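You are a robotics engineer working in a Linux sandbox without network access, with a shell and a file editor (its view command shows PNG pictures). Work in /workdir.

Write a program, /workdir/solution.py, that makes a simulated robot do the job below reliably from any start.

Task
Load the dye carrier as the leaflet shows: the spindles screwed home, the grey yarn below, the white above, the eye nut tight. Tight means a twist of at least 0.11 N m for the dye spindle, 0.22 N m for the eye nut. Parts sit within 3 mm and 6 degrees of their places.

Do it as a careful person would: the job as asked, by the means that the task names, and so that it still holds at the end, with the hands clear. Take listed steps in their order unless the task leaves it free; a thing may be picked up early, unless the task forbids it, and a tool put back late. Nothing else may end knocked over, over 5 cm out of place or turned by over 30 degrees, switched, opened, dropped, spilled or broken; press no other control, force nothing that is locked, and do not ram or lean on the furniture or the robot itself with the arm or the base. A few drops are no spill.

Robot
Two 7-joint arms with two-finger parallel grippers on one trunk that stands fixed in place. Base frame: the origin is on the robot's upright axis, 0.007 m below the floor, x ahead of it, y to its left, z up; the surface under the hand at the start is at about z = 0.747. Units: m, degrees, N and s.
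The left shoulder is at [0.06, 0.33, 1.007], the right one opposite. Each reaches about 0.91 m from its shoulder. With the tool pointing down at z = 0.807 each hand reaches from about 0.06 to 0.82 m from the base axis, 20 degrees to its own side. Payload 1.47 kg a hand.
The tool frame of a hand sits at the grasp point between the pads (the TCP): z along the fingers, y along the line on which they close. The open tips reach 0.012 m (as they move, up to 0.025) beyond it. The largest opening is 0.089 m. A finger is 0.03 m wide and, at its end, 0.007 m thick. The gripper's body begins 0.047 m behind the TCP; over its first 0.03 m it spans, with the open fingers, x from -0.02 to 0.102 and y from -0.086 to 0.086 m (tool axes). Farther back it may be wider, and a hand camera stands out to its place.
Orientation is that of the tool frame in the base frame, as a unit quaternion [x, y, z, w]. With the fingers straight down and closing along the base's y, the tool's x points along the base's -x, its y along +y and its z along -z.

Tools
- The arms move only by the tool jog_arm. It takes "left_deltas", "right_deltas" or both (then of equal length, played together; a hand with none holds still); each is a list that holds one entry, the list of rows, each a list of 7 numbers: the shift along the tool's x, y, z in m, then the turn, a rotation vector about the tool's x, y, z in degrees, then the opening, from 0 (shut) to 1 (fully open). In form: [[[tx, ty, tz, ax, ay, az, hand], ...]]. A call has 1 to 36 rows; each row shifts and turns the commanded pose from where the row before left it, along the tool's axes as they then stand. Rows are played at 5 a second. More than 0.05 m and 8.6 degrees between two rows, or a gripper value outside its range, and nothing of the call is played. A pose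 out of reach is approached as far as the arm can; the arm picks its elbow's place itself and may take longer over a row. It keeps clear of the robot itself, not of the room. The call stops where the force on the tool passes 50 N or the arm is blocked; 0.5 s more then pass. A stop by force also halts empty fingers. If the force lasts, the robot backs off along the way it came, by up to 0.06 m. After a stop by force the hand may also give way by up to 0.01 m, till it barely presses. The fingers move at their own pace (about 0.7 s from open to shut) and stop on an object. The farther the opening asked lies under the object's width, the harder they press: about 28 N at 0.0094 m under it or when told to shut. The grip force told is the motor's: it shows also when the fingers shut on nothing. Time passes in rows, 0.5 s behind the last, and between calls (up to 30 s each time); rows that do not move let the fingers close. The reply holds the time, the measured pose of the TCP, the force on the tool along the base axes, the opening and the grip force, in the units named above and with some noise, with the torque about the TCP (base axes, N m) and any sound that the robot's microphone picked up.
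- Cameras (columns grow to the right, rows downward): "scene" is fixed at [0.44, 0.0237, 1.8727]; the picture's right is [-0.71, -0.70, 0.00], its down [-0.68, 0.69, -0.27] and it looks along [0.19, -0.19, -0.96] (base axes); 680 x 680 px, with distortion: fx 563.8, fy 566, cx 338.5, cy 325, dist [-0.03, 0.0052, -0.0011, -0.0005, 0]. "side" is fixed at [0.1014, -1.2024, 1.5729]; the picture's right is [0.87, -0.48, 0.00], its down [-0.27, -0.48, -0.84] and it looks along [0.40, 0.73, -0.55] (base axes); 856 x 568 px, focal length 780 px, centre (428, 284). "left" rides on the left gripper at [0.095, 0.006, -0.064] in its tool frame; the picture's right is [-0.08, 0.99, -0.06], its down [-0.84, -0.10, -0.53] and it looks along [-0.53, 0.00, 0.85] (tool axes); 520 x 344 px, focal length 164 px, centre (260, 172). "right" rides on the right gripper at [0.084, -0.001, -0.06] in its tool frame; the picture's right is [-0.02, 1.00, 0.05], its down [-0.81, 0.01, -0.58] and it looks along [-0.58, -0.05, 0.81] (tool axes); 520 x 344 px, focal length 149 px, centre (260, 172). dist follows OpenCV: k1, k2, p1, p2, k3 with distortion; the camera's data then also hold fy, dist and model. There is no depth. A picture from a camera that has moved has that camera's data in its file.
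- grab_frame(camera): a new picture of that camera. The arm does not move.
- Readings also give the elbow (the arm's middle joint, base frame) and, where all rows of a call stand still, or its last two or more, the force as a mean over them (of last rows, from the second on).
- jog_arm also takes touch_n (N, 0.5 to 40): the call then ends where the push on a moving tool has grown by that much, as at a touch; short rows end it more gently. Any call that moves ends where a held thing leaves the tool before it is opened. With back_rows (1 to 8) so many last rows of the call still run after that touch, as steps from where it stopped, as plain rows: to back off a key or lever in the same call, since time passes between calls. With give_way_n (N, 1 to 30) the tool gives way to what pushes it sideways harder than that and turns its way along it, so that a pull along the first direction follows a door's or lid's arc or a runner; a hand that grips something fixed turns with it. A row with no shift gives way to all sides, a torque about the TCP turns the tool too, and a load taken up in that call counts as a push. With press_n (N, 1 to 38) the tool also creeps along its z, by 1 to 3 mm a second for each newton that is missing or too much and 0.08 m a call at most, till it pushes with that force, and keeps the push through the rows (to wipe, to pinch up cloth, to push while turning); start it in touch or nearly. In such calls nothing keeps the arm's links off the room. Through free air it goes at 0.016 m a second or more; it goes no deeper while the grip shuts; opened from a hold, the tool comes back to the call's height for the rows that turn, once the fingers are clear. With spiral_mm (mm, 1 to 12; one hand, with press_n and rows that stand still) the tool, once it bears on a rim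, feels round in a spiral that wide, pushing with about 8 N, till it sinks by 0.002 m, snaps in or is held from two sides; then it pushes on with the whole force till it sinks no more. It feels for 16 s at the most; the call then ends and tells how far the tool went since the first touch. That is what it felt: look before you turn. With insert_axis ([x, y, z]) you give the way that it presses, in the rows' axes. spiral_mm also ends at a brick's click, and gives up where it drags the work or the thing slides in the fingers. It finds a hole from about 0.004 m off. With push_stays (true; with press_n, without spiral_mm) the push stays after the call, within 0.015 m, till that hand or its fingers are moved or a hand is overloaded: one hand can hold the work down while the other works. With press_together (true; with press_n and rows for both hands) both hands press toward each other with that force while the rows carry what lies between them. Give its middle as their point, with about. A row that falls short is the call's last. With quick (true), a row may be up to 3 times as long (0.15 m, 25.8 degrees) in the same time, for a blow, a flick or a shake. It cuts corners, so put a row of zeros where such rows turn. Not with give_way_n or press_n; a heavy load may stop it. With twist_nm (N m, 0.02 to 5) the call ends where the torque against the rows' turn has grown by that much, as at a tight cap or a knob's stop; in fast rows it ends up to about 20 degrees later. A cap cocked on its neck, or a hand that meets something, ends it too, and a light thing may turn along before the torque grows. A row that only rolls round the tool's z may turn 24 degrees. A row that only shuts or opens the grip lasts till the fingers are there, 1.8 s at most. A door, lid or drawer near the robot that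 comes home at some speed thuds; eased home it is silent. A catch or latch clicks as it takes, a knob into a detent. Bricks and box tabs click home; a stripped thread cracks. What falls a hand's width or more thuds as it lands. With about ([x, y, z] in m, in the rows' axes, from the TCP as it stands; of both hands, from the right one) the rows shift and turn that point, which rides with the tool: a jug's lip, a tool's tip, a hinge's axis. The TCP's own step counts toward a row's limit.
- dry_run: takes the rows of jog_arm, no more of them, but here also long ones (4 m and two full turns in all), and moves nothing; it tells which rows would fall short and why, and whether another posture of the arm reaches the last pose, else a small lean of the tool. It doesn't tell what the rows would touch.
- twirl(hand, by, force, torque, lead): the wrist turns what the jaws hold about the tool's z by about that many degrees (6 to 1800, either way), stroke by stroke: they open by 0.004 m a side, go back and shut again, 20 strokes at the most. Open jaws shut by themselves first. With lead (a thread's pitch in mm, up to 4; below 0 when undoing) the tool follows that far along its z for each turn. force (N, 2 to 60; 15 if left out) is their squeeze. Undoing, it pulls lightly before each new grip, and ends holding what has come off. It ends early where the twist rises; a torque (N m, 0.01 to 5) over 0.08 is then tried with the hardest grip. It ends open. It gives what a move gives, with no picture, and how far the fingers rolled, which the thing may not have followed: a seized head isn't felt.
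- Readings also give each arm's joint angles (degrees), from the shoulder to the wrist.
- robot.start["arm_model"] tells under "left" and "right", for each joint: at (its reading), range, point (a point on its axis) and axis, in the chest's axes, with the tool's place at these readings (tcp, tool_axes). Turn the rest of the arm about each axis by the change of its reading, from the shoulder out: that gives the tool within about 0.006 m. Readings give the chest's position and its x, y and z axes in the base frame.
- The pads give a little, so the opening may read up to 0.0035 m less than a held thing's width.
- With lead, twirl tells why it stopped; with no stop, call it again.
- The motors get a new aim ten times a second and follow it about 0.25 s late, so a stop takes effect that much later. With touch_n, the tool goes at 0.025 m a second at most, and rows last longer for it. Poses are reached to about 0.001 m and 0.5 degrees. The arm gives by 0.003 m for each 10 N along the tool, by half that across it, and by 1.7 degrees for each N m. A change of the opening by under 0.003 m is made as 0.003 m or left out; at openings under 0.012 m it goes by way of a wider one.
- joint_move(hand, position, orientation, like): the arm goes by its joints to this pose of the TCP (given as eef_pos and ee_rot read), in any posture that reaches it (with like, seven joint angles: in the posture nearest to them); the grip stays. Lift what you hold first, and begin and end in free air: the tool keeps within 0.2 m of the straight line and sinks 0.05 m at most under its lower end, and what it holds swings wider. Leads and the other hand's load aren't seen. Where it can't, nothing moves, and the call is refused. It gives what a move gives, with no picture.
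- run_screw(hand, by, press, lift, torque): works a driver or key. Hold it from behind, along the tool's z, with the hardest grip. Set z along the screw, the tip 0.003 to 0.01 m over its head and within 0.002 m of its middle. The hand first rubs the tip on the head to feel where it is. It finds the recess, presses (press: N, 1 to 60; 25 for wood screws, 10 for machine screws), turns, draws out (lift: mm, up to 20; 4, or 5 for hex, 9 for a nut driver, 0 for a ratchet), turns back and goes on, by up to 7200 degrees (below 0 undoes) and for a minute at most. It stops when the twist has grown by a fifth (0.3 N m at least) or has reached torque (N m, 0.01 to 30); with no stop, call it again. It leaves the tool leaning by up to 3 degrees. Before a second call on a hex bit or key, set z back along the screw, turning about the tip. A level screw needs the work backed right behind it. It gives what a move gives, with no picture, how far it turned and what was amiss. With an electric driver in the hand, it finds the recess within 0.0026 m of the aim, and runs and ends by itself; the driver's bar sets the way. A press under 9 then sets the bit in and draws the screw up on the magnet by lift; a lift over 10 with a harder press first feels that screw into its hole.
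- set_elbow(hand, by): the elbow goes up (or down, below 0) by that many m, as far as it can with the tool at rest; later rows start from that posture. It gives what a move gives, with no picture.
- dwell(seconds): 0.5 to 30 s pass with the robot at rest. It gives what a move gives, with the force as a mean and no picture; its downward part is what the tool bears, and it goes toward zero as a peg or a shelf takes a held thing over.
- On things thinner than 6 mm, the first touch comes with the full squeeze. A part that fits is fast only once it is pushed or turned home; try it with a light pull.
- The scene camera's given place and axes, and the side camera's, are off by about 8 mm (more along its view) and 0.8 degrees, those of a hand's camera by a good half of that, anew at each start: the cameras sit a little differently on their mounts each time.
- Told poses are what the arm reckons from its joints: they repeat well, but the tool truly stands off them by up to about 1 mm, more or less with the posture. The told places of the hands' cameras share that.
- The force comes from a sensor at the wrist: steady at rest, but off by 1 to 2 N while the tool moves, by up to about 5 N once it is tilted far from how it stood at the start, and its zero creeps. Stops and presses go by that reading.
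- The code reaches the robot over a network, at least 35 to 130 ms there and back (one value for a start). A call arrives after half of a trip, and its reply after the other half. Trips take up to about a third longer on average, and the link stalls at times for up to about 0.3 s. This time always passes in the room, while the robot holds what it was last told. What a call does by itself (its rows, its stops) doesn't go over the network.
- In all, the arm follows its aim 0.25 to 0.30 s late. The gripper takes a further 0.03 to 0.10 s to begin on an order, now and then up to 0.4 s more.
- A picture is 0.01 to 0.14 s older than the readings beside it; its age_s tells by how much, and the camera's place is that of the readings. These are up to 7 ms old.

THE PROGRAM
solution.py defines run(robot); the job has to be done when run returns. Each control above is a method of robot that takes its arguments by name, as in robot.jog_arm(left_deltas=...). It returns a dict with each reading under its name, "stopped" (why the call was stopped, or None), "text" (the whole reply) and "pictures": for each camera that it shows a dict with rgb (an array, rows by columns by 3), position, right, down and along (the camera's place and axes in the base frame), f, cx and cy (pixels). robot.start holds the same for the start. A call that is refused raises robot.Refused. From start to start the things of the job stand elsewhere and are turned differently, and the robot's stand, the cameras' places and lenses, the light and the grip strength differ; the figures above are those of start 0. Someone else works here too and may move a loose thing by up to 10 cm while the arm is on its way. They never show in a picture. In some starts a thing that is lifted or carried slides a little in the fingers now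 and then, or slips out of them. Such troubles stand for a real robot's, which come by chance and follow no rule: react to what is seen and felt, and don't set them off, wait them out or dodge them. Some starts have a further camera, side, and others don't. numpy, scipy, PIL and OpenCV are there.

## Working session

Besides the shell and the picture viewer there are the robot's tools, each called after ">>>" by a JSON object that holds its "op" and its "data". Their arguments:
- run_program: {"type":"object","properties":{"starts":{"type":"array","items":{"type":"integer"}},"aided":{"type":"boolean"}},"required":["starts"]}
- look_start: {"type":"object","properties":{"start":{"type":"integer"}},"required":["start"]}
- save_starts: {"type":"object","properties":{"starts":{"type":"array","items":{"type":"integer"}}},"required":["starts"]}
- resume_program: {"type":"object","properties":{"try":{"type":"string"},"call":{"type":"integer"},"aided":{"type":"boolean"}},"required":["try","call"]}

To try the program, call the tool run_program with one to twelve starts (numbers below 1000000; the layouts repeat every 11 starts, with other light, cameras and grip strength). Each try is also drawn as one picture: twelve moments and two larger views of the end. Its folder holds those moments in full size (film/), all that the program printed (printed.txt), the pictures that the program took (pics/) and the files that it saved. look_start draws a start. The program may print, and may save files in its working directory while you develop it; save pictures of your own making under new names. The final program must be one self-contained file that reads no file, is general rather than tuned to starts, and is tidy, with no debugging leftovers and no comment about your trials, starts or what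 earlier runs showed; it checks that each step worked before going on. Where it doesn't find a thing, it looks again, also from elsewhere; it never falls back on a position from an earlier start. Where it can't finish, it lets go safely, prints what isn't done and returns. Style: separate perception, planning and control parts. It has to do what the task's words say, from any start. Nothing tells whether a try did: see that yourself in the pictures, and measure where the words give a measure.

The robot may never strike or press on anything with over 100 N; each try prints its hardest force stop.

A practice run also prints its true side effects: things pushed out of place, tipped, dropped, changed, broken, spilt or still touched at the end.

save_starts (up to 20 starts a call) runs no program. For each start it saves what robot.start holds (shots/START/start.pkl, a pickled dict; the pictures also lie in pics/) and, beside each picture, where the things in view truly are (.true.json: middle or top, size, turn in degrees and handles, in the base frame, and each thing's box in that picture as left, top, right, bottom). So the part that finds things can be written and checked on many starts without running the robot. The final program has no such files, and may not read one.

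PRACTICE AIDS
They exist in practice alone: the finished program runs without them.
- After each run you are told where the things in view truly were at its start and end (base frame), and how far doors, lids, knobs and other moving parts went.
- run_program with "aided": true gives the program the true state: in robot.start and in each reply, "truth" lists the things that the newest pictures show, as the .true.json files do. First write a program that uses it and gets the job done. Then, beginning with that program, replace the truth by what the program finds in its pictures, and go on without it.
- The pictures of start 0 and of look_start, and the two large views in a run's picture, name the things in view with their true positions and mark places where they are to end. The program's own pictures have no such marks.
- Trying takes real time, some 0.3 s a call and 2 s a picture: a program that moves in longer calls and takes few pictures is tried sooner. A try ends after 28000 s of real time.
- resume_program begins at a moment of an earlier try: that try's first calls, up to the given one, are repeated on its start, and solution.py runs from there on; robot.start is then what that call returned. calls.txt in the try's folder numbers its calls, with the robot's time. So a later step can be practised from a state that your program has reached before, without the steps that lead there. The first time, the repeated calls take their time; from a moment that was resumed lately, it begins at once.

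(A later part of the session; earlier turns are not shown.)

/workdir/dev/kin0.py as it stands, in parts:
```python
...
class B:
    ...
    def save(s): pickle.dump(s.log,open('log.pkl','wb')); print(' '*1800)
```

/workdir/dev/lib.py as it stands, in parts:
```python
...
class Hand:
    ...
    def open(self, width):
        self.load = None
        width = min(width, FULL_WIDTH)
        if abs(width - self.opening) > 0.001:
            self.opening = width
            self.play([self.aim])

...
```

>>> {"op": "run_program", "data": {"starts": [1100,2201,3302,4403,5504,6605,7706,8807,9908,11009,12110,13205]}}

```text
start 1100: the program ran to its end; ended at 1719 s after 975 calls; force stops 0; side effects: none; picture: runs/041_start1100/film.png
truly, at the start (base frame, m): carrier base middle [0.716, -0.155, 0.836], turned 36.0 degrees; grey trial package middle [0.55, 0.154, 0.77], turned 141.0 degrees; white trial package middle [0.756, -0.358, 0.77], turned 83.0 degrees; package spacer middle [0.635, -0.406, 0.751], turned 79.0 degrees; sealing cone middle [0.476, -0.366, 0.753], turned -107.0 degrees; grey trial package middle [0.473, 0.287, 0.77], turned 71.0 degrees; white trial package middle [0.563, -0.471, 0.77], turned -132.0 degrees; package spacer middle [0.554, 0.27, 0.751], turned -117.0 degrees; sealing cone middle [0.842, 0.182, 0.753], turned 169.0 degrees; grey trial package middle [0.717, 0.186, 0.77], turned 60.0 degrees; white trial package middle [0.638, -0.574, 0.77], turned 92.0 degrees; package spacer middle [0.505, -0.211, 0.751], turned -65.0 degrees; sealing cone middle [0.867, -0.515, 0.753], turned -155.0 degrees; star plate middle [0.77, -0.483, 0.763], turned -75.0 degrees; thick washer middle [0.633, 0.3, 0.751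], turned 169.0 degrees; dye spindle middle [0.814, 0.245, 0.759], turned 74.0 degrees
truly, at the end (base frame, m): carrier base middle [0.482, -0.086, 0.836], turned 44.0 degrees; grey trial package middle [0.44, -0.042, 0.807], turned -95.0 degrees; white trial package middle [0.465, -0.145, 0.862], turned 116.0 degrees; package spacer middle [0.465, -0.144, 0.834], turned 12.0 degrees; sealing cone middle [0.542, -0.072, 0.891], turned -73.0 degrees; grey trial package middle [0.542, -0.072, 0.807], turned 104.0 degrees; white trial package middle [0.542, -0.072, 0.862], turned -55.0 degrees; package spacer middle [0.542, -0.071, 0.834], turned -100.0 degrees; sealing cone middle [0.44, -0.042, 0.891], turned 113.0 degrees; grey trial package middle [0.465, -0.144, 0.807], turned -5.0 degrees; white trial package middle [0.44, -0.042, 0.862], turned -158.0 degrees; package spacer middle [0.44, -0.042, 0.834], turned 31.0 degrees; sealing cone middle [0.466, -0.144, 0.891], turned -106.0 degrees; star plate middle [0.497, -0.083, 0.901], turned -77.0 degrees; thick washer middle [0.482, -0.086, 0.907], turned 161.0 degrees; dye spindle middle [0.44, -0.041, 0.837], turned 118.0 degrees
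Trouble: the dye spindle didn't meet its thread.
Trouble: the star plate slipped out of the right hand.
The carrier is loaded.

start 2201: the program ran to its end; ended at 1609 s after 893 calls; force stops 0; side effects: none; picture: runs/041_start2201/film.png
truly, at the start (base frame, m): carrier base middle [0.679, 0.078, 0.832], turned -87.0 degrees; grey trial package middle [0.857, 0.155, 0.769], turned 122.0 degrees; white trial package middle [0.606, -0.154, 0.769], turned 158.0 degrees; package spacer middle [0.762, -0.087, 0.751], turned 91.0 degrees; sealing cone middle [0.564, -0.11, 0.753], turned 33.0 degrees; grey trial package middle [0.469, -0.014, 0.769], turned 55.0 degrees; white trial package middle [0.542, 0.464, 0.769], turned 20.0 degrees; package spacer middle [0.667, 0.449, 0.751], turned -115.0 degrees; sealing cone middle [0.507, 0.249, 0.753], turned -17.0 degrees; grey trial package middle [0.859, 0.005, 0.769], turned 30.0 degrees; white trial package middle [0.758, 0.445, 0.769], turned 83.0 degrees; package spacer middle [0.745, -0.369, 0.751], turned 69.0 degrees; sealing cone middle [0.608, -0.296, 0.753], turned 32.0 degrees; star plate middle [0.746, -0.316, 0.764], turned -111.0 degrees; thick washer middle [0.685, 0.562, 0.751], turned 177.0 degrees; dye spindle middle [0.636, 0.446, 0.763], turned 127.0 degrees
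truly, at the end (base frame, m): carrier base middle [0.528, 0.041, 0.832], turned -85.0 degrees; grey trial package middle [0.494, 0.088, 0.805], turned -121.0 degrees; white trial package middle [0.585, 0.047, 0.857], turned 142.0 degrees; package spacer middle [0.503, -0.012, 0.831], turned -9.0 degrees; sealing cone middle [0.503, -0.012, 0.884], turned 57.0 degrees; grey trial package middle [0.586, 0.046, 0.805], turned -21.0 degrees; white trial package middle [0.495, 0.088, 0.857], turned -15.0 degrees; package spacer middle [0.586, 0.046, 0.831], turned -134.0 degrees; sealing cone middle [0.585, 0.047, 0.884], turned -41.0 degrees; grey trial package middle [0.503, -0.012, 0.805], turned -160.0 degrees; white trial package middle [0.503, -0.012, 0.857], turned -1.0 degrees; package spacer middle [0.494, 0.088, 0.831], turned 112.0 degrees; sealing cone middle [0.494, 0.088, 0.884], turned 117.0 degrees; star plate middle [0.542, 0.043, 0.894], turned -85.0 degrees; thick washer middle [0.527, 0.041, 0.9], turned 83.0 degrees; dye spindle middle [0.503, -0.012, 0.833], turned -30.0 degrees
Trouble: the grey package isn't where it was.
Trouble: the package spacer slipped out of the left hand.
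The carrier is loaded.

start 3302: the program ran to its end; ended at 1561 s after 915 calls; force stops 0; side effects: none; picture: runs/041_start3302/film.png
truly, at the start (base frame, m): carrier base middle [0.668, -0.059, 0.829], turned 40.0 degrees; grey trial package middle [0.475, -0.112, 0.763], turned 152.0 degrees; white trial package middle [0.582, -0.36, 0.763], turned -121.0 degrees; package spacer middle [0.488, 0.248, 0.745], turned -176.0 degrees; sealing cone middle [0.7, -0.324, 0.747], turned 82.0 degrees; grey trial package middle [0.593, 0.431, 0.763], turned -102.0 degrees; white trial package middle [0.732, 0.309, 0.763], turned -5.0 degrees; package spacer middle [0.801, 0.171, 0.745], turned -179.0 degrees; sealing cone middle [0.477, -0.212, 0.747], turned -94.0 degrees; grey trial package middle [0.813, 0.384, 0.763], turned -158.0 degrees; white trial package middle [0.662, -0.236, 0.763], turned -19.0 degrees; package spacer middle [0.59, 0.256, 0.745], turned -55.0 degrees; sealing cone middle [0.698, -0.387, 0.747], turned -116.0 degrees; star plate middle [0.812, -0.4, 0.757], turned -92.0 degrees; thick washer middle [0.565, -0.194, 0.745], turned 108.0 degrees; dye spindle middle [0.846, -0.055, 0.753], turned -8.0 degrees
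truly, at the end (base frame, m): carrier base middle [0.548, -0.011, 0.829], turned 41.0 degrees; grey trial package middle [0.608, 0.001, 0.801], turned -178.0 degrees; white trial package middle [0.508, 0.035, 0.854], turned -32.0 degrees; package spacer middle [0.608, 0.002, 0.828], turned 178.0 degrees; sealing cone middle [0.529, -0.068, 0.883], turned 112.0 degrees; grey trial package middle [0.508, 0.036, 0.801], turned -9.0 degrees; white trial package middle [0.608, 0.001, 0.854], turned -32.0 degrees; package spacer middle [0.528, -0.067, 0.828], turned 114.0 degrees; sealing cone middle [0.608, 0.002, 0.883], turned -64.0 degrees; grey trial package middle [0.528, -0.069, 0.801], turned 126.0 degrees; white trial package middle [0.529, -0.068, 0.854], turned 2.0 degrees; package spacer middle [0.508, 0.035, 0.828], turned 57.0 degrees; sealing cone middle [0.509, 0.035, 0.883], turned -106.0 degrees; star plate middle [0.564, -0.008, 0.893], turned -79.0 degrees; thick washer middle [0.548, -0.011, 0.9], turned 148.0 degrees; dye spindle middle [0.508, 0.035, 0.83], turned 133.0 degrees
Trouble: the right hand fell short of its aim.
The carrier is loaded.

start 4403: the program ran to its end; ended at 676 s after 314 calls; force stops 0; side effects: none; picture: runs/041_start4403/film.png
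truly, at the start (base frame, m): carrier base middle [0.65, 0.069, 0.822], turned -84.0 degrees; grey trial package middle [0.796, 0.371, 0.757], turned 17.0 degrees; white trial package middle [0.67, -0.073, 0.757], turned -1.0 degrees; package spacer middle [0.541, 0.46, 0.74], turned -104.0 degrees; sealing cone middle [0.532, -0.136, 0.742], turned -12.0 degrees; grey trial package middle [0.742, -0.112, 0.757], turned 103.0 degrees; white trial package middle [0.782, 0.072, 0.757], turned -146.0 degrees; package spacer middle [0.546, -0.054, 0.74], turned -77.0 degrees; sealing cone middle [0.615, -0.341, 0.742], turned -57.0 degrees; grey trial package middle [0.427, 0.221, 0.757], turned 167.0 degrees; white trial package middle [0.503, 0.277, 0.757], turned 145.0 degrees; package spacer middle [0.779, 0.161, 0.74], turned -62.0 degrees; sealing cone middle [0.642, -0.453, 0.742], turned -26.0 degrees; star plate middle [0.753, -0.323, 0.752], turned -83.0 degrees; thick washer middle [0.596, 0.325, 0.739], turned 109.0 degrees; dye spindle middle [0.584, 0.464, 0.747], turned -166.0 degrees
truly, at the end (base frame, m): carrier base middle [0.488, 0.072, 0.822], turned -85.0 degrees; grey trial package middle [0.796, 0.371, 0.757], turned 17.0 degrees; white trial package middle [0.67, -0.073, 0.757], turned -1.0 degrees; package spacer middle [0.541, 0.46, 0.74], turned -104.0 degrees; sealing cone middle [0.532, -0.136, 0.742], turned -12.0 degrees; grey trial package middle [0.742, -0.112, 0.757], turned 103.0 degrees; white trial package middle [0.782, 0.072, 0.757], turned -146.0 degrees; package spacer middle [0.546, -0.054, 0.74], turned -77.0 degrees; sealing cone middle [0.615, -0.341, 0.742], turned -57.0 degrees; grey trial package middle [0.427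, 0.221, 0.757], turned 167.0 degrees; white trial package middle [0.503, 0.277, 0.757], turned 145.0 degrees; package spacer middle [0.779, 0.161, 0.74], turned -62.0 degrees; sealing cone middle [0.642, -0.453, 0.742], turned -26.0 degrees; star plate middle [0.753, -0.323, 0.752], turned -83.0 degrees; thick washer middle [0.596, 0.325, 0.739], turned 109.0 degrees; dye spindle middle [0.454, 0.121, 0.823], turned -147.0 degrees
Trouble: the right hand fell short of its aim.
Trouble: the dye spindle slipped out of the right hand.
Trouble: there is no way to take the dye spindle.
Trouble: there is no way to take the dye spindle.
Trouble: there is no way to take the dye spindle.
Trouble: there is no way to take the dye spindle.
Not done: spindle 3 started, spindle 3 screwed home, spindle 3 tight, grey package 1 on, grey package 2 on, grey package 3 on, package spacer 1 on, package spacer 2 on, package spacer 3 on, white package 1 on, white package 2 on, white package 3 on, sealing cone 1 on, sealing cone 2 on, sealing cone 3 on, star plate on, thick washer on, eye nut started, eye nut tight.

start 5504: the program ran to its end; ended at 1388 s after 808 calls; force stops 0; side effects: none; picture: runs/041_start5504/film.png
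truly, at the start (base frame, m): carrier base middle [0.511, -0.063, 0.834], turned -97.0 degrees; grey trial package middle [0.724, 0.553, 0.77], turned -179.0 degrees; white trial package middle [0.35, -0.134, 0.77], turned -162.0 degrees; package spacer middle [0.521, -0.246, 0.753], turned 72.0 degrees; sealing cone middle [0.736, 0.429, 0.755], turned 51.0 degrees; grey trial package middle [0.356, -0.335, 0.77], turned 34.0 degrees; white trial package middle [0.557, 0.352, 0.77], turned -71.0 degrees; package spacer middle [0.542, 0.517, 0.753], turned 59.0 degrees; sealing cone middle [0.608, -0.218, 0.755], turned 108.0 degrees; grey trial package middle [0.728, 0.308, 0.77], turned 70.0 degrees; white trial package middle [0.723, -0.043, 0.77], turned 58.0 degrees; package spacer middle [0.721, -0.182, 0.753], turned -165.0 degrees; sealing cone middle [0.817, 0.068, 0.755], turned 18.0 degrees; star plate middle [0.714, -0.341, 0.765], turned -91.0 degrees; thick washer middle [0.887, 0.245, 0.752], turned 103.0 degrees; dye spindle middle [0.565, 0.118, 0.76], turned -77.0 degrees
truly, at the end (base frame, m): carrier base middle [0.511, -0.063, 0.834], turned -98.0 degrees; grey trial package middle [0.569, -0.071, 0.807], turned 125.0 degrees; white trial package middle [0.488, -0.009, 0.859], turned -128.0 degrees; package spacer middle [0.475, -0.109, 0.833], turned -36.0 degrees; sealing cone middle [0.475, -0.109, 0.887], turned -47.0 degrees; grey trial package middle [0.489, -0.009, 0.807], turned 116.0 degrees; white trial package middle [0.475, -0.109, 0.859], turned -160.0 degrees; package spacer middle [0.489, -0.009, 0.833], turned 124.0 degrees; sealing cone middle [0.488, -0.009, 0.887], turned 170.0 degrees; grey trial package middle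 [0.475, -0.109, 0.807], turned -27.0 degrees; white trial package middle [0.569, -0.072, 0.859], turned 52.0 degrees; package spacer middle [0.569, -0.071, 0.833], turned -154.0 degrees; sealing cone middle [0.569, -0.071, 0.887], turned -9.0 degrees; star plate middle [0.526, -0.066, 0.896], turned -98.0 degrees; thick washer middle [0.511, -0.064, 0.902], turned 25.0 degrees; dye spindle middle [0.569, -0.071, 0.835], turned 108.0 degrees
The carrier is loaded.

start 6605: the program ran to its end; ended at 1568 s after 899 calls; force stops 0; side effects: none; picture: runs/041_start6605/film.png
truly, at the start (base frame, m): carrier base middle [0.643, 0.049, 0.831], turned -97.0 degrees; grey trial package middle [0.702, -0.172, 0.762], turned 40.0 degrees; white trial package middle [0.482, 0.293, 0.762], turned 132.0 degrees; package spacer middle [0.788, 0.097, 0.743], turned -161.0 degrees; sealing cone middle [0.822, -0.207, 0.745], turned 24.0 degrees; grey trial package middle [0.465, -0.051, 0.762], turned 122.0 degrees; white trial package middle [0.479, 0.157, 0.762], turned -78.0 degrees; package spacer middle [0.561, 0.303, 0.743], turned 68.0 degrees; sealing cone middle [0.526, -0.282, 0.745], turned -100.0 degrees; grey trial package middle [0.612, 0.367, 0.762], turned 158.0 degrees; white trial package middle [0.808, 0.218, 0.762], turned 121.0 degrees; package spacer middle [0.905, 0.336, 0.743], turned 123.0 degrees; sealing cone middle [0.734, 0.388, 0.745], turned 83.0 degrees; star plate middle [0.782, -0.353, 0.755], turned -94.0 degrees; thick washer middle [0.707, -0.258, 0.743], turned 158.0 degrees; dye spindle middle [0.69, 0.461, 0.751], turned -15.0 degrees
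truly, at the end (base frame, m): carrier base middle [0.547, -0.006, 0.831], turned -102.0 degrees; grey trial package middle [0.609, -0.021, 0.801], turned 46.0 degrees; white trial package middle [0.528, 0.053, 0.857], turned 100.0 degrees; package spacer middle [0.609, -0.019, 0.829], turned 179.0 degrees; sealing cone middle [0.609, -0.02, 0.887], turned 11.0 degrees; grey trial package middle [0.505, -0.053, 0.801], turned -12.0 degrees; white trial package middle [0.505, -0.053, 0.857], turned -51.0 degrees; package spacer middle [0.529, 0.054, 0.829], turned 134.0 degrees; sealing cone middle [0.505, -0.053, 0.887], turned -89.0 degrees; grey trial package middle [0.527, 0.054, 0.801], turned -122.0 degrees; white trial package middle [0.609, -0.02, 0.857], turned 142.0 degrees; package spacer middle [0.505, -0.053, 0.829], turned 34.0 degrees; sealing cone middle [0.528, 0.053, 0.888], turned 16.0 degrees; star plate middle [0.563, -0.009, 0.898], turned -102.0 degrees; thick washer middle [0.548, -0.006, 0.905], turned 165.0 degrees; dye spindle middle [0.609, -0.02, 0.832], turned -66.0 degrees
Trouble: the right hand fell short of its aim.
The carrier is loaded.

start 7706: the program ran to its end; ended at 1502 s after 826 calls; force stops 0; side effects: none; picture: runs/041_start7706/film.png
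truly, at the start (base frame, m): carrier base middle [0.698, 0.161, 0.833], turned -173.0 degrees; grey trial package middle [0.734, -0.012, 0.764], turned 27.0 degrees; white trial package middle [0.535, 0.368, 0.764], turned -171.0 degrees; package spacer middle [0.495, 0.549, 0.745], turned 158.0 degrees; sealing cone middle [0.757, 0.471, 0.747], turned -71.0 degrees; grey trial package middle [0.594, -0.133, 0.764], turned 139.0 degrees; white trial package middle [0.452, -0.003, 0.764], turned 62.0 degrees; package spacer middle [0.824, 0.556, 0.745], turned -26.0 degrees; sealing cone middle [0.468, -0.289, 0.747], turned 135.0 degrees; grey trial package middle [0.305, 0.434, 0.764], turned -99.0 degrees; white trial package middle [0.416, 0.407, 0.764], turned 16.0 degrees; package spacer middle [0.606, -0.027, 0.745], turned 110.0 degrees; sealing cone middle [0.532, -0.11, 0.747], turned -105.0 degrees; star plate middle [0.738, -0.296, 0.757], turned -76.0 degrees; thick washer middle [0.67, -0.233, 0.745], turned 161.0 degrees; dye spindle middle [0.496, 0.171, 0.753], turned -168.0 degrees
truly, at the end (base frame, m): carrier base middle [0.484, 0.073, 0.833], turned 177.0 degrees; grey trial package middle [0.481, 0.009, 0.803], turned -66.0 degrees; white trial package middle [0.432, 0.108, 0.859], turned -175.0 degrees; package spacer middle [0.431, 0.107, 0.831], turned -143.0 degrees; sealing cone middle [0.48, 0.01, 0.889], turned -125.0 degrees; grey trial package middle [0.54, 0.101, 0.803], turned 119.0 degrees; white trial package middle [0.481, 0.01, 0.859], turned 68.0 degrees; package spacer middle [0.48, 0.01, 0.831], turned -133.0 degrees; sealing cone middle [0.541, 0.101, 0.889], turned 162.0 degrees; grey trial package middle [0.431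, 0.107, 0.803], turned 178.0 degrees; white trial package middle [0.54, 0.102, 0.859], turned -6.0 degrees; package spacer middle [0.541, 0.102, 0.831], turned 114.0 degrees; sealing cone middle [0.432, 0.107, 0.889], turned -118.0 degrees; star plate middle [0.499, 0.08, 0.9], turned -64.0 degrees; thick washer middle [0.484, 0.073, 0.906], turned -133.0 degrees; dye spindle middle [0.541, 0.101, 0.834], turned 176.0 degrees
Trouble: the left fingers came down on something.
Trouble: the left hand shut to 35 mm, not on 49 mm.
The carrier is loaded.

start 8807: the program ran to its end; ended at 1697 s after 950 calls; force stops 0; side effects: none; picture: runs/041_start8807/film.png
truly, at the start (base frame, m): carrier base middle [0.688, -0.105, 0.833], turned 65.0 degrees; grey trial package middle [0.799, -0.259, 0.769], turned 128.0 degrees; white trial package middle [0.471, 0.011, 0.769], turned -33.0 degrees; package spacer middle [0.703, -0.393, 0.751], turned 26.0 degrees; sealing cone middle [0.623, 0.273, 0.753], turned 116.0 degrees; grey trial package middle [0.786, 0.057, 0.769], turned -165.0 degrees; white trial package middle [0.574, -0.291, 0.769], turned 179.0 degrees; package spacer middle [0.44, -0.212, 0.751], turned 175.0 degrees; sealing cone middle [0.687, -0.54, 0.753], turned 141.0 degrees; grey trial package middle [0.586, -0.505, 0.769], turned 81.0 degrees; white trial package middle [0.514, 0.137, 0.769], turned -128.0 degrees; package spacer middle [0.757, 0.202, 0.751], turned -105.0 degrees; sealing cone middle [0.486, 0.321, 0.753], turned 146.0 degrees; star plate middle [0.763, -0.461, 0.763], turned -88.0 degrees; thick washer middle [0.542, -0.431, 0.75], turned 110.0 degrees; dye spindle middle [0.541, -0.122, 0.759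], turned 162.0 degrees
truly, at the end (base frame, m): carrier base middle [0.485, -0.092, 0.833], turned 73.0 degrees; grey trial package middle [0.498, -0.149, 0.806], turned 73.0 degrees; white trial package middle [0.428, -0.074, 0.858], turned -58.0 degrees; package spacer middle [0.498, -0.149, 0.832], turned -12.0 degrees; sealing cone middle [0.429, -0.074, 0.887], turned 68.0 degrees; grey trial package middle [0.427, -0.074, 0.806], turned 52.0 degrees; white trial package middle [0.528, -0.051, 0.858], turned -177.0 degrees; package spacer middle [0.428, -0.074, 0.832], turned 93.0 degrees; sealing cone middle [0.499, -0.149, 0.887], turned -130.0 degrees; grey trial package middle [0.529, -0.051, 0.806], turned 171.0 degrees; white trial package middle [0.498, -0.149, 0.858], turned -153.0 degrees; package spacer middle [0.528, -0.051, 0.832], turned -83.0 degrees; sealing cone middle [0.528, -0.051, 0.887], turned 149.0 degrees; star plate middle [0.497, -0.081, 0.897], turned -47.0 degrees; thick washer middle [0.485, -0.092, 0.903], turned -177.0 degrees; dye spindle middle [0.529, -0.051, 0.835], turned 55.0 degrees
Trouble: the dye spindle slipped out of the left hand.
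Trouble: the sealing cone slipped out of the right hand.
The carrier is loaded.

start 9908: the program ran to its end; ended at 1829 s after 1031 calls; force stops 0; side effects: none; picture: runs/041_start9908/film.png
truly, at the start (base frame, m): carrier base middle [0.746, -0.148, 0.829], turned 71.0 degrees; grey trial package middle [0.72, 0.11, 0.758], turned 21.0 degrees; white trial package middle [0.505, 0.253, 0.758], turned -178.0 degrees; package spacer middle [0.622, -0.542, 0.739], turned -11.0 degrees; sealing cone middle [0.715, -0.313, 0.741], turned 105.0 degrees; grey trial package middle [0.52, -0.117, 0.758], turned -110.0 degrees; white trial package middle [0.448, -0.066, 0.758], turned -58.0 degrees; package spacer middle [0.722, 0.203, 0.739], turned 25.0 degrees; sealing cone middle [0.47, 0.148, 0.741], turned -61.0 degrees; grey trial package middle [0.566, -0.468, 0.758], turned 67.0 degrees; white trial package middle [0.622, -0.363, 0.758], turned 77.0 degrees; package spacer middle [0.557, -0.217, 0.739], turned -118.0 degrees; sealing cone middle [0.602, 0.089, 0.741], turned 86.0 degrees; star plate middle [0.803, -0.557, 0.751], turned -87.0 degrees; thick washer middle [0.714, -0.393, 0.738], turned -141.0 degrees; dye spindle middle [0.83, 0.171, 0.747], turned 177.0 degrees
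truly, at the end (base frame, m): carrier base middle [0.444, -0.127, 0.829], turned 72.0 degrees; grey trial package middle [0.458, -0.191, 0.798], turned -5.0 degrees; white trial package middle [0.458, -0.191, 0.856], turned 76.0 degrees; package spacer middle [0.458, -0.191, 0.827], turned -35.0 degrees; sealing cone middle [0.458, -0.191, 0.887], turned 168.0 degrees; grey trial package middle [0.493, -0.084, 0.798], turned -119.0 degrees; white trial package middle [0.382, -0.107, 0.856], turned -58.0 degrees; package spacer middle [0.492, -0.084, 0.827], turned 48.0 degrees; sealing cone middle [0.492, -0.084, 0.887], turned -49.0 degrees; grey trial package middle [0.382, -0.107, 0.798], turned -149.0 degrees; white trial package middle [0.492, -0.084, 0.856], turned 80.0 degrees; package spacer middle [0.382, -0.107, 0.827], turned -4.0 degrees; sealing cone middle [0.383, -0.107, 0.887], turned 78.0 degrees; star plate middle [0.457, -0.116, 0.898], turned -48.0 degrees; thick washer middle [0.445, -0.127, 0.905], turned -111.0 degrees; dye spindle middle [0.458, -0.191, 0.83], turned 87.0 degrees
Trouble: the dye spindle didn't meet its thread.
Trouble: the right hand fell short of its aim.
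Trouble: the right hand shut to 0 mm, not on 19 mm.
The carrier is loaded.

start 11009: the program ran to its end; ended at 1570 s after 873 calls; force stops 0; side effects: none; picture: runs/041_start11009/film.png
truly, at the start (base frame, m): carrier base middle [0.637, -0.085, 0.816], turned -75.0 degrees; grey trial package middle [0.805, 0.264, 0.752], turned -21.0 degrees; white trial package middle [0.697, -0.234, 0.752], turned -94.0 degrees; package spacer middle [0.447, 0.105, 0.735], turned -43.0 degrees; sealing cone middle [0.892, -0.373, 0.737], turned 112.0 degrees; grey trial package middle [0.465, -0.095, 0.752], turned -25.0 degrees; white trial package middle [0.526, -0.484, 0.752], turned -120.0 degrees; package spacer middle [0.779, -0.35, 0.735], turned 153.0 degrees; sealing cone middle [0.719, 0.172, 0.737], turned 49.0 degrees; grey trial package middle [0.398, 0.013, 0.752], turned -35.0 degrees; white trial package middle [0.493, -0.019, 0.752], turned 35.0 degrees; package spacer middle [0.595, -0.296, 0.735], turned 173.0 degrees; sealing cone middle [0.626, 0.366, 0.737], turned 84.0 degrees; star plate middle [0.739, -0.51, 0.747], turned -99.0 degrees; thick washer middle [0.8, -0.266, 0.734], turned 62.0 degrees; dye spindle middle [0.501, 0.386, 0.742], turned -176.0 degrees
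truly, at the end (base frame, m): carrier base middle [0.486, -0.093, 0.816], turned -73.0 degrees; grey trial package middle [0.473, -0.15, 0.788], turned -77.0 degrees; white trial package middle [0.472, -0.149, 0.84], turned -44.0 degrees; package spacer middle [0.542, -0.076, 0.814], turned -30.0 degrees; sealing cone middle [0.473, -0.15, 0.868], turned 168.0 degrees; grey trial package middle [0.542, -0.076, 0.788], turned -64.0 degrees; white trial package middle [0.444, -0.052, 0.84], turned -104.0 degrees; package spacer middle [0.472, -0.149, 0.814], turned 86.0 degrees; sealing cone middle [0.444, -0.053, 0.868], turned 5.0 degrees; grey trial package middle [0.444, -0.052, 0.788], turned 180.0 degrees; white trial package middle [0.542, -0.076, 0.84], turned -6.0 degrees; package spacer middle [0.444, -0.052, 0.814], turned -81.0 degrees; sealing cone middle [0.542, -0.076, 0.868], turned 60.0 degrees; star plate middle [0.501, -0.089, 0.878], turned -74.0 degrees; thick washer middle [0.486, -0.093, 0.884], turned 119.0 degrees; dye spindle middle [0.543, -0.076, 0.817], turned -95.0 degrees
Trouble: the grey package slipped out of the left hand.
The carrier is loaded.

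start 12110: the program ran to its end; ended at 1647 s after 935 calls; force stops 0; side effects: none; picture: runs/041_start12110/film.png
truly, at the start (base frame, m): carrier base middle [0.741, -0.17, 0.828], turned -84.0 degrees; grey trial package middle [0.503, -0.425, 0.765], turned -167.0 degrees; white trial package middle [0.704, -0.305, 0.765], turned -124.0 degrees; package spacer middle [0.508, 0.172, 0.748], turned -96.0 degrees; sealing cone middle [0.403, -0.499, 0.75], turned 23.0 degrees; grey trial package middle [0.627, 0.176, 0.765], turned -79.0 degrees; white trial package middle [0.414, -0.134, 0.765], turned -19.0 degrees; package spacer middle [0.908, -0.343, 0.748], turned -101.0 degrees; sealing cone middle [0.51, -0.211, 0.75], turned -39.0 degrees; grey trial package middle [0.789, 0.035, 0.765], turned -81.0 degrees; white trial package middle [0.475, 0.075, 0.765], turned -103.0 degrees; package spacer middle [0.754, 0.168, 0.748], turned -21.0 degrees; sealing cone middle [0.395, 0.227, 0.75], turned -83.0 degrees; star plate middle [0.789, -0.441, 0.76], turned -91.0 degrees; thick washer middle [0.566, -0.074, 0.747], turned 36.0 degrees; dye spindle middle [0.868, 0.316, 0.755], turned -123.0 degrees
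truly, at the end (base frame, m): carrier base middle [0.524, -0.054, 0.828], turned -76.0 degrees; grey trial package middle [0.581, -0.04, 0.801], turned -162.0 degrees; white trial package middle [0.508, -0.11, 0.853], turned -96.0 degrees; package spacer middle [0.581, -0.04, 0.827], turned -86.0 degrees; sealing cone middle [0.58, -0.04, 0.881], turned 27.0 degrees; grey trial package middle [0.483, -0.012, 0.801], turned -84.0 degrees; white trial package middle [0.58, -0.04, 0.853], turned -35.0 degrees; package spacer middle [0.507, -0.11, 0.827], turned -179.0 degrees; sealing cone middle [0.483, -0.012, 0.881], turned 6.0 degrees; grey trial package middle [0.507, -0.111, 0.801], turned -126.0 degrees; white trial package middle [0.484, -0.012, 0.853], turned -159.0 degrees; package spacer middle [0.484, -0.011, 0.827], turned -17.0 degrees; sealing cone middle [0.507, -0.11, 0.881], turned 172.0 degrees; star plate middle [0.539, -0.051, 0.89], turned -76.0 degrees; thick washer middle [0.524, -0.054, 0.896], turned 89.0 degrees; dye spindle middle [0.508, -0.11, 0.83], turned 30.0 degrees
Trouble: the right fingers came down on something.
Trouble: the right fingers came down on something.
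Trouble: the dye spindle slipped out of the left hand.
The carrier is loaded.

start 13205: the program ran to its end; ended at 1563 s after 844 calls; force stops 0; side effects: none; picture: runs/041_start13205/film.png
truly, at the start (base frame, m): carrier base middle [0.643, 0.049, 0.831], turned -97.0 degrees; grey trial package middle [0.702, -0.172, 0.762], turned 40.0 degrees; white trial package middle [0.482, 0.293, 0.762], turned 132.0 degrees; package spacer middle [0.788, 0.097, 0.743], turned -161.0 degrees; sealing cone middle [0.822, -0.207, 0.745], turned 24.0 degrees; grey trial package middle [0.465, -0.051, 0.762], turned 122.0 degrees; white trial package middle [0.479, 0.157, 0.762], turned -78.0 degrees; package spacer middle [0.561, 0.303, 0.743], turned 68.0 degrees; sealing cone middle [0.526, -0.282, 0.745], turned -100.0 degrees; grey trial package middle [0.612, 0.367, 0.762], turned 158.0 degrees; white trial package middle [0.808, 0.218, 0.762], turned 121.0 degrees; package spacer middle [0.905, 0.336, 0.743], turned 123.0 degrees; sealing cone middle [0.734, 0.388, 0.745], turned 83.0 degrees; star plate middle [0.782, -0.353, 0.755], turned -94.0 degrees; thick washer middle [0.707, -0.258, 0.743], turned 158.0 degrees; dye spindle middle [0.69, 0.461, 0.751], turned -15.0 degrees
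truly, at the end (base frame, m): carrier base middle [0.57, 0.011, 0.831], turned -100.0 degrees; grey trial package middle [0.529, -0.037, 0.801], turned -77.0 degrees; white trial package middle [0.549, 0.07, 0.857], turned 102.0 degrees; package spacer middle [0.53, -0.037, 0.829], turned 122.0 degrees; sealing cone middle [0.632, 0.0, 0.887], turned 43.0 degrees; grey trial package middle [0.549, 0.07, 0.801], turned 171.0 degrees; white trial package middle [0.53, -0.037, 0.857], turned -58.0 degrees; package spacer middle [0.549, 0.07, 0.829], turned 168.0 degrees; sealing cone middle [0.53, -0.037, 0.887], turned -79.0 degrees; grey trial package middle [0.632, 0.0, 0.801], turned 179.0 degrees; white trial package middle [0.632, 0.001, 0.857], turned 102.0 degrees; package spacer middle [0.632, 0.0, 0.829], turned 132.0 degrees; sealing cone middle [0.549, 0.07, 0.887], turned 53.0 degrees; star plate middle [0.586, 0.008, 0.898], turned -101.0 degrees; thick washer middle [0.57, 0.012, 0.905], turned 169.0 degrees; dye spindle middle [0.633, 0.0, 0.832], turned -67.0 degrees
The carrier is loaded.
```

View /workdir/runs/041_start4403/film.png

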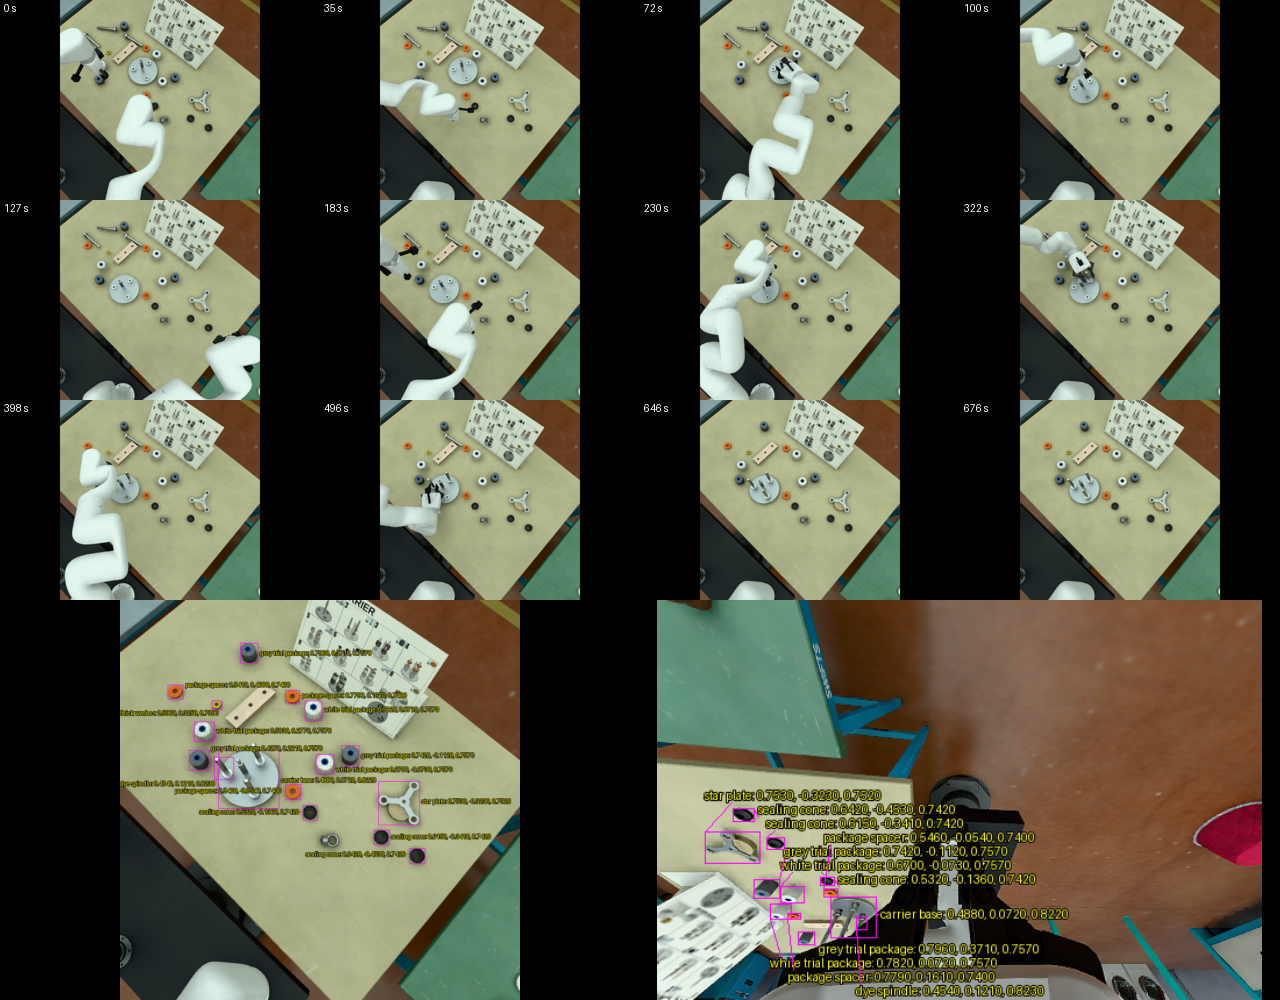

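```bash
cd /workdir; cp solution.py /tmp/solution_041.py; ls runs/041_start4403 runs/041_start4403/film; ls runs/041_start4403/pics | tail -40; tail -90 runs/041_start4403/calls.txt | cut -c1-170
```

```text
runs/041_start4403:
calls.txt
film
film.png
pics
printed.txt
solution.py

runs/041_start4403/film:
00_0s.png
01_35s.png
02_72s.png
03_100s.png
04_127s.png
05_183s.png
06_230s.png
07_322s.png
08_398s.png
09_496s.png
10_646s.png
11_676s.png
083_right.json
083_right.png
085_right.json
085_right.png
092_left.json
092_left.png
103_left.json
103_left.png
117_right.json
117_right.png
121_right.json
121_right.png
183_left.json
183_left.png
209_left.json
209_left.png
218_left.json
218_left.png
231_right.json
231_right.png
235_right.json
235_right.png
294_left.json
294_left.png
317_left.json
317_left.png
325_left.json
325_left.png
339_right.json
339_right.png
342_right.json
342_right.png
355_scene.json
355_scene.png
356_scene.json
356_scene.png
357_scene.json
357_scene.png
358_scene.json
358_scene.png
224 441.9 s jog_arm
225 443.0 s jog_arm
226 446.4 s jog_arm
227 447.4 s jog_arm
228 448.6 s jog_arm
229 449.6 s jog_arm
230 450.9 s jog_arm
231 451.9 s jog_arm
232 453.1 s jog_arm
233 454.1 s jog_arm
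234 455.1 s jog_arm
235 456.1 s jog_arm
236 457.1 s jog_arm
237 458.1 s jog_arm
238 458.9 s jog_arm
239 459.9 s jog_arm
240 460.9 s jog_arm
241 462.0 s jog_arm
242 463.8 s jog_arm
243 465.8 s jog_arm
244 466.6 s jog_arm
245 469.6 s jog_arm
246 470.8 s jog_arm
247 474.0 s jog_arm
248 477.2 s joint_move
249 480.4 s joint_move
250 483.4 s joint_move
251 485.7 s joint_move
252 486.9 s joint_move
253 487.0 s grab_frame
254 488.0 s jog_arm
255 491.6 s jog_arm
256 493.2 s dwell
257 494.4 s jog_arm
258 495.3 s jog_arm
259 496.1 s jog_arm
260 497.7 s dwell
261 498.5 s jog_arm
262 499.4 s jog_arm
263 500.2 s jog_arm
264 501.8 s dwell
265 502.8 s jog_arm
266 504.4 s dwell
267 505.2 s jog_arm
268 506.8 s dwell
269 507.8 s jog_arm
270 508.9 s jog_arm
271 510.5 s jog_arm
272 511.9 s jog_arm
273 513.8 s joint_move
274 515.9 s joint_move
275 516.0 s grab_frame
276 517.5 s jog_arm
277 520.4 s jog_arm
278 521.6 s jog_arm
279 523.2 s jog_arm
280 529.0 s joint_move
281 530.0 s joint_move
282 530.1 s grab_frame
283 532.7 s jog_arm
284 535.0 s joint_move
285 537.5 s joint_move
286 539.3 s joint_move
287 540.2 s jog_arm
288 542.7 s jog_arm
289 543.9 s jog_arm
290 544.9 s jog_arm
291 546.1 s jog_arm
292 547.7 s joint_move
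293 551.2 s joint_move
294 553.2 s joint_move
295 553.3 s grab_frame
296 556.8 s joint_move
297 558.8 s joint_move
298 558.9 s grab_frame
299 560.4 s jog_arm
300 561.2 s jog_arm
301 563.6 s jog_arm
302 571.4 s jog_arm
303 573.5 s jog_arm
304 574.4 s jog_arm
305 576.2 s jog_arm
306 577.3 s jog_arm
307 580.7 s jog_arm
308 583.2 s joint_move
309 585.6 s joint_move
310 585.7 s grab_frame
311 615.8 s grab_frame
312 645.9 s grab_frame
313 676.0 s grab_frame
```

```bash
cd /workdir && python - <<'P'
from PIL import Image
d='runs/041_start4403/pics/'
a=Image.open(d+'358_scene.png').crop((140,230,300,390)).resize((688,688),Image.BICUBIC)
b=Image.open(d+'339_right.png');c=Image.open(d+'342_right.png')
o=Image.new('RGB',(688+520,688));o.paste(a,(0,0));o.paste(b,(688,0));o.paste(c,(688,344));o.save('v/a.png')
P
```

```text
(no output)
```

View /workdir/v/a.png

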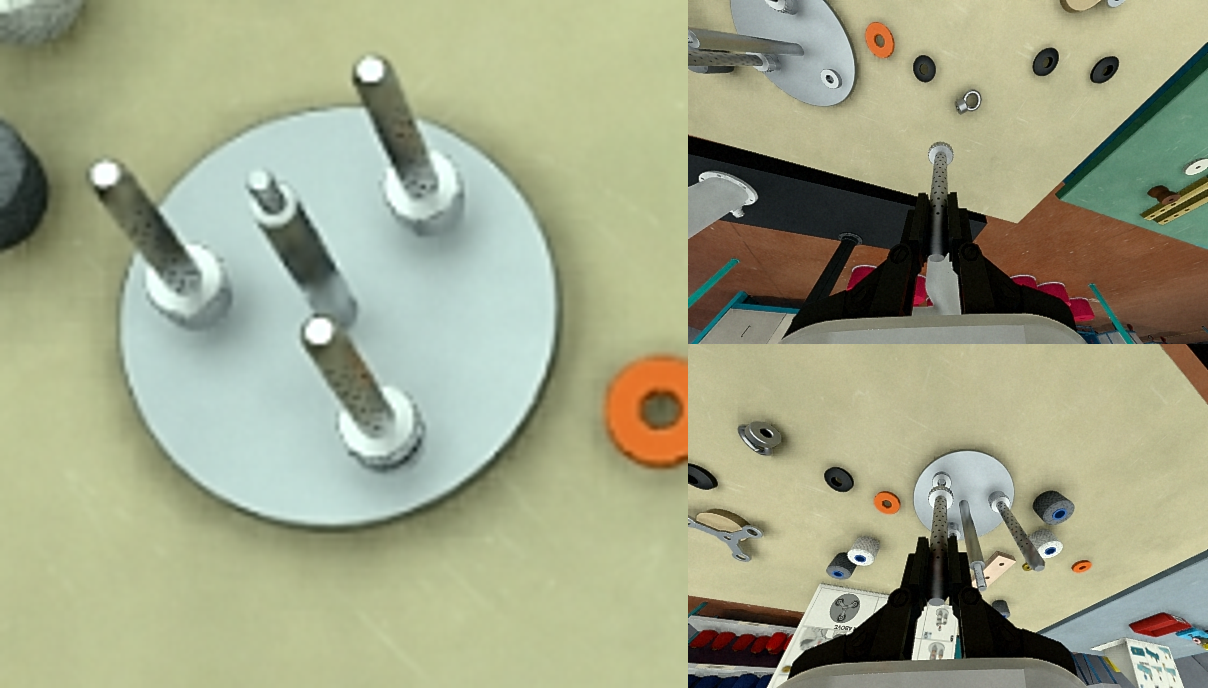

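```bash
cd /workdir && cat src/70_hand.py
```

```text
# ======================================================================================================================
# Control: one hand
# ======================================================================================================================

ROW_TIME = 0.2
MOST_ROWS = 36
TURN_PER_ROW = 8.4
ROLL_PER_ROW = 23.5
FAST, SLOW, CREEP = 0.15, 0.025, 0.008


class Mishap(Exception):
    """A step didn't go as it should have."""


class Refusal(Mishap):
    """The robot refused a call, and nothing moved."""


class Link:
    """The robot's controls, and its latest readings."""

    def __init__(self, robot):
        self.robot, self.readings = robot, robot.start

    def call(self, control, **arguments):
        try:
            reply = getattr(self.robot, control)(**arguments)
        except self.robot.Refused as refusal:
            raise Refusal(f"{control} was refused: {refusal}") from refusal
        if "left_eef_pos" in reply:
            self.readings = reply
        return reply

    def picture(self, camera):
        return self.call("grab_frame", camera=camera)["pictures"][camera]


class Hand:
    """Moves one hand and checks the outcome.

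    `aim` is the pose last commanded, from which the next rows go on.  `load` is what it holds, in the tool's frame.
    """

    def __init__(self, side, link):
        self.side, self.link = side, link
        self.arm = Arm(side, link.robot.start)
        self.aim, self.opening = self.pose, self.width
        self.load, self.load_width, self.load_look = None, 0.0, None
        self.mount, self.calibrated, self.table_tone = Pose(), False, None

    def reading(self, name):
        return np.array(self.link.readings[f"{self.side}_{name}"])

    @property
    def pose(self):
        return Pose(self.reading("eef_pos"), Rotation.from_quat(self.reading("ee_rot")).as_matrix())

    @property
    def posture(self):
        return self.reading("joint angles")

    @property
    def width(self):
        return float(self.reading("width"))

    @property
    def force(self):
        return self.reading("wrist_force")

    @property
    def held(self):
        return self.load.at(self.pose @ self.load.pose)

    @property
    def bulk(self):
        """Points on the arm, the gripper and its load."""
        held = [self.held.skin] if self.load else []
        return np.vstack([self.arm.limbs(self.posture), self.pose.apply(self.arm.skin(self.width)), *held])

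    def look(self):
        """A picture from the hand's camera, with the gripper as a blind."""
        hulls = np.array([Box(low, high).hulls[0] for low, high in gripper_boxes(self.width)])
        blinds = placed_hulls(hulls, self.pose, grown=0.001 if self.calibrated else 0.005)
        view = View(self.link.picture(self.side), self.mount, blinds, self.table_tone)
        if self.table_tone is None:
            self.table_tone = view.table_tone = view.tone_at(TABLE_MIDDLE)
        return view

    def check_load(self):
        if self.load is not None and self.width < self.load_width - 0.006:
            name, self.load = self.load.kind.name, None
            raise Mishap(f"the {name} slipped out of the {self.side} hand")

    def check_arrival(self, stopped, tolerance=0.004):
        distance, angle = self.pose.gap(self.aim)
        if stopped or distance > tolerance or angle > 3:
            self.aim = self.pose
            raise Mishap(f"the {self.side} hand " + (f"was stopped: {stopped}" if stopped else "fell short of its aim"))

    def next_row(self, pose):
        """The row that takes the aim on to a pose.  The aim keeps account of how the robot rounds it."""
        step = self.aim.inverse() @ pose
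        shift, turn = np.round(step.p, 4), np.round(rotation_vector(step.R), 2)
        self.aim = self.aim @ Pose(shift, rotation(turn))
        return [float(number) for number in (*shift, *turn, min(self.opening / FULL_WIDTH, 1))]

    def play(self, poses, **options):
        """Plays one row for each pose; gives the reason for a stop, if there was one."""
        for first in range(0, len(poses), MOST_ROWS):
            path = [self.aim, *poses[first:first + MOST_ROWS]]
            rows = [self.next_row(pose) for pose in path[1:]]
            reply = self.link.call("jog_arm", **{f"{self.side}_deltas": [rows]}, **options)
            if "give_way_n" in options or reply["stopped"] and "touch_n" not in options:
                self.aim = self.pose
            elif reply["stopped"]:
                way = unit(path[-1].p - path[0].p)
                self.aim = min(path, key=lambda pose: norm(pose.p - self.pose.p))
                self.aim = self.aim.shifted(way * ((self.pose.p - self.aim.p) @ way))
            elif "press_n" in options:
                self.aim = self.aim.at_height(self.pose.p[2])
            self.check_load()
            if reply["stopped"]:
                return reply["stopped"]
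        return None

    def line(self, poses, speed):
        """Poses a row apart on straight lines from the aim through these."""
        path = []
        for before, after in zip([self.aim, *poses], poses):
            distance, angle = before.gap(after)
            count = int(np.ceil(max(distance / (speed * ROW_TIME), angle / TURN_PER_ROW, 1)))
            path += [before.toward(after, (k + 1) / count) for k in range(count)]
        return path

    def move(self, *poses, speed=FAST, tolerance=0.004):
        stopped = self.play(self.line(poses, speed))
        if not stopped and self.pose.gap(self.aim)[0] > 0.0015 and norm(self.force) < 4:
            self.aim = self.pose
            stopped = self.play(self.line(poses[-1:], SLOW))
        self.check_arrival(stopped, tolerance)

    def settle(self, pose):
        """Goes to a pose, and nudges the aim till the tool stands right over or under it."""
        self.move(pose)
        for _ in range(4):
            error = level(pose.p - self.pose.p)
            if norm(error) < 0.0006:
                break
            self.play([self.aim.shifted(0.6 * error)])

    def feel(self, pose, force=3.0, speed=SLOW, **options):
        """Goes toward a pose till something is touched; tells whether it was."""
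        idle = self.force
        if self.play(self.line([pose], speed), touch_n=force, **options):
            return True
        if self.pose.gap(self.aim)[0] > 0.002 and norm(self.force - idle) > 2.5:
            self.aim = self.pose
            return True
        self.check_arrival(None)
        return False

    def is_held_fast(self):
        """Whether the tool stays where it is under a light upward pull."""
        height = self.pose.p[2]
        self.play(self.line([self.aim.shifted(0.009 * Z)], CREEP), touch_n=8)
        return self.pose.p[2] < height + 0.002

    def turn(self, angle, axis, lead=0.0, rate=TURN_PER_ROW, **options):
        """Turns clockwise, seen from above, about the upright through `axis`, sinking by `lead` in each full turn."""
        return self.play([self.aim.turned(rotation(-done * Z), axis).shifted(-lead * done / 360 * Z)
                          for done in spaced(0, angle, rate)[1:]], **options)

    def roll(self, angle, lead=0.0, rate=ROLL_PER_ROW, **options):
        """Rolls about the tool's own z, which may go faster than other turns."""
        return self.play([self.aim @ Pose(lead * done / 360 * Z, rotation(done * Z))
                          for done in spaced(0, angle, rate)[1:]], **options)

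    def face_anew(self):
        """Rolls till the fingers close along a line that is 60 degrees on."""
        self.roll(60 if self.arm.roll_room(self.posture)[1] > 60 else -120)

    def twist(self, axis, rest=0.0):
        """The clockwise twist that the sensor reads about the upright through a point, after a rest if asked."""
        if rest:
            self.link.call("dwell", seconds=rest)
        return (self.reading("wrist_torque") + np.cross(self.pose.p - axis, self.force))[2]

    def wrench(self, axis, width, torque, arc, step):
        """Grips, and turns step by step till the twist, read at rest, is this torque; tells whether it came to that."""
        idle = self.twist(axis, 1.0)
        self.grip(width)
        for _ in range(int(arc / step)):
            self.turn(step, axis)
            if self.twist(axis) - idle > torque and self.twist(axis, 1.0) - idle > torque:
                return True
        return False

    def joint_move(self, posture):
        """Goes to a posture in one leg; tells whether the robot agreed to."""
        pose = self.arm.pose(posture)
        try:
            reply = self.link.call("joint_move", hand=self.side, position=pose.p.tolist(), like=posture.tolist(),
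                                   orientation=Rotation.from_matrix(pose.R).as_quat().tolist())
        except Refusal:
            return False
        self.aim = pose
        self.check_load()
        self.check_arrival(reply["stopped"], 0.008)
        return True

    def swing(self, posture, splits=4):
        """Goes to a posture by the joints, in legs short enough for the robot to accept."""
        first = self.posture
        if np.abs(posture - first).max() < 0.3 or self.arm.keeps_near_line(first, posture) and self.joint_move(posture):
            return
        if splits:
            self.swing((first + posture) / 2, splits - 1)
            self.swing(posture, splits - 1)
        elif self.feel(self.arm.pose(posture), 8):
            raise Mishap(f"the {self.side} hand met something on its way")

    def open(self, width):
        self.load = None
        width = min(width, FULL_WIDTH)
        if abs(width - self.opening) > 0.001:
            self.opening = width
            self.play([self.aim])

    def shuts_on(self, width):
        """Shuts the fingers hard; tells whether there is something of this width between them."""
        self.opening = width - 0.014 if width > 0.027 else 0.0
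        self.play([self.aim])
        self.load_width = self.width
        return abs(self.width + 0.001 - width) < 0.005

    def grip(self, width):
        if not self.shuts_on(width):
            raise Mishap(f"the {self.side} hand shut to {self.width * 1000:.0f} mm, not on {width * 1000:.0f} mm")

    def hold(self, thing):
        """Notes that this thing is between the pads, which have centred it."""
        load = self.pose.inverse() @ thing.pose
        load = load.turned(swing(load.z, load.z * (1, 0, 1)), np.zeros(3))
        self.load = thing.at(load.shifted(-load.p[1] * Y))

    def note_load(self):
        """Notes how the load looks now, so that even a small slide shows later."""
        self.load_look = read_load(self.look(), self.load, self.pose)

    def find_load(self):
        """Sees how the load sits after something has gone wrong with it."""
        seen = read_load(self.look(), self.load, self.pose, most_lean=42)
        if seen.score > 0.5:
            self.load = seen

    def follow_load(self, view):
        """The ways in which the load may sit, the likelier first: as it was taken, and as it seems to have slid."""
        before, seen = self.load_look, read_load(view, self.load_look, self.pose)
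        if norm(seen.skin - before.skin).max() < 0.0015:
            return [self.load]
        slid = self.load.at(seen.pose @ before.pose.inverse() @ self.load.pose)
        unmoved = fit([view], before.at(self.pose @ before.pose), Slack((0.0003, 0, 0.0003)), (1.5, 1.5), self.pose.R)
        return [slid, self.load] if seen.score > max(unmoved.score + 0.2, 0.6) else [self.load, slid]
```

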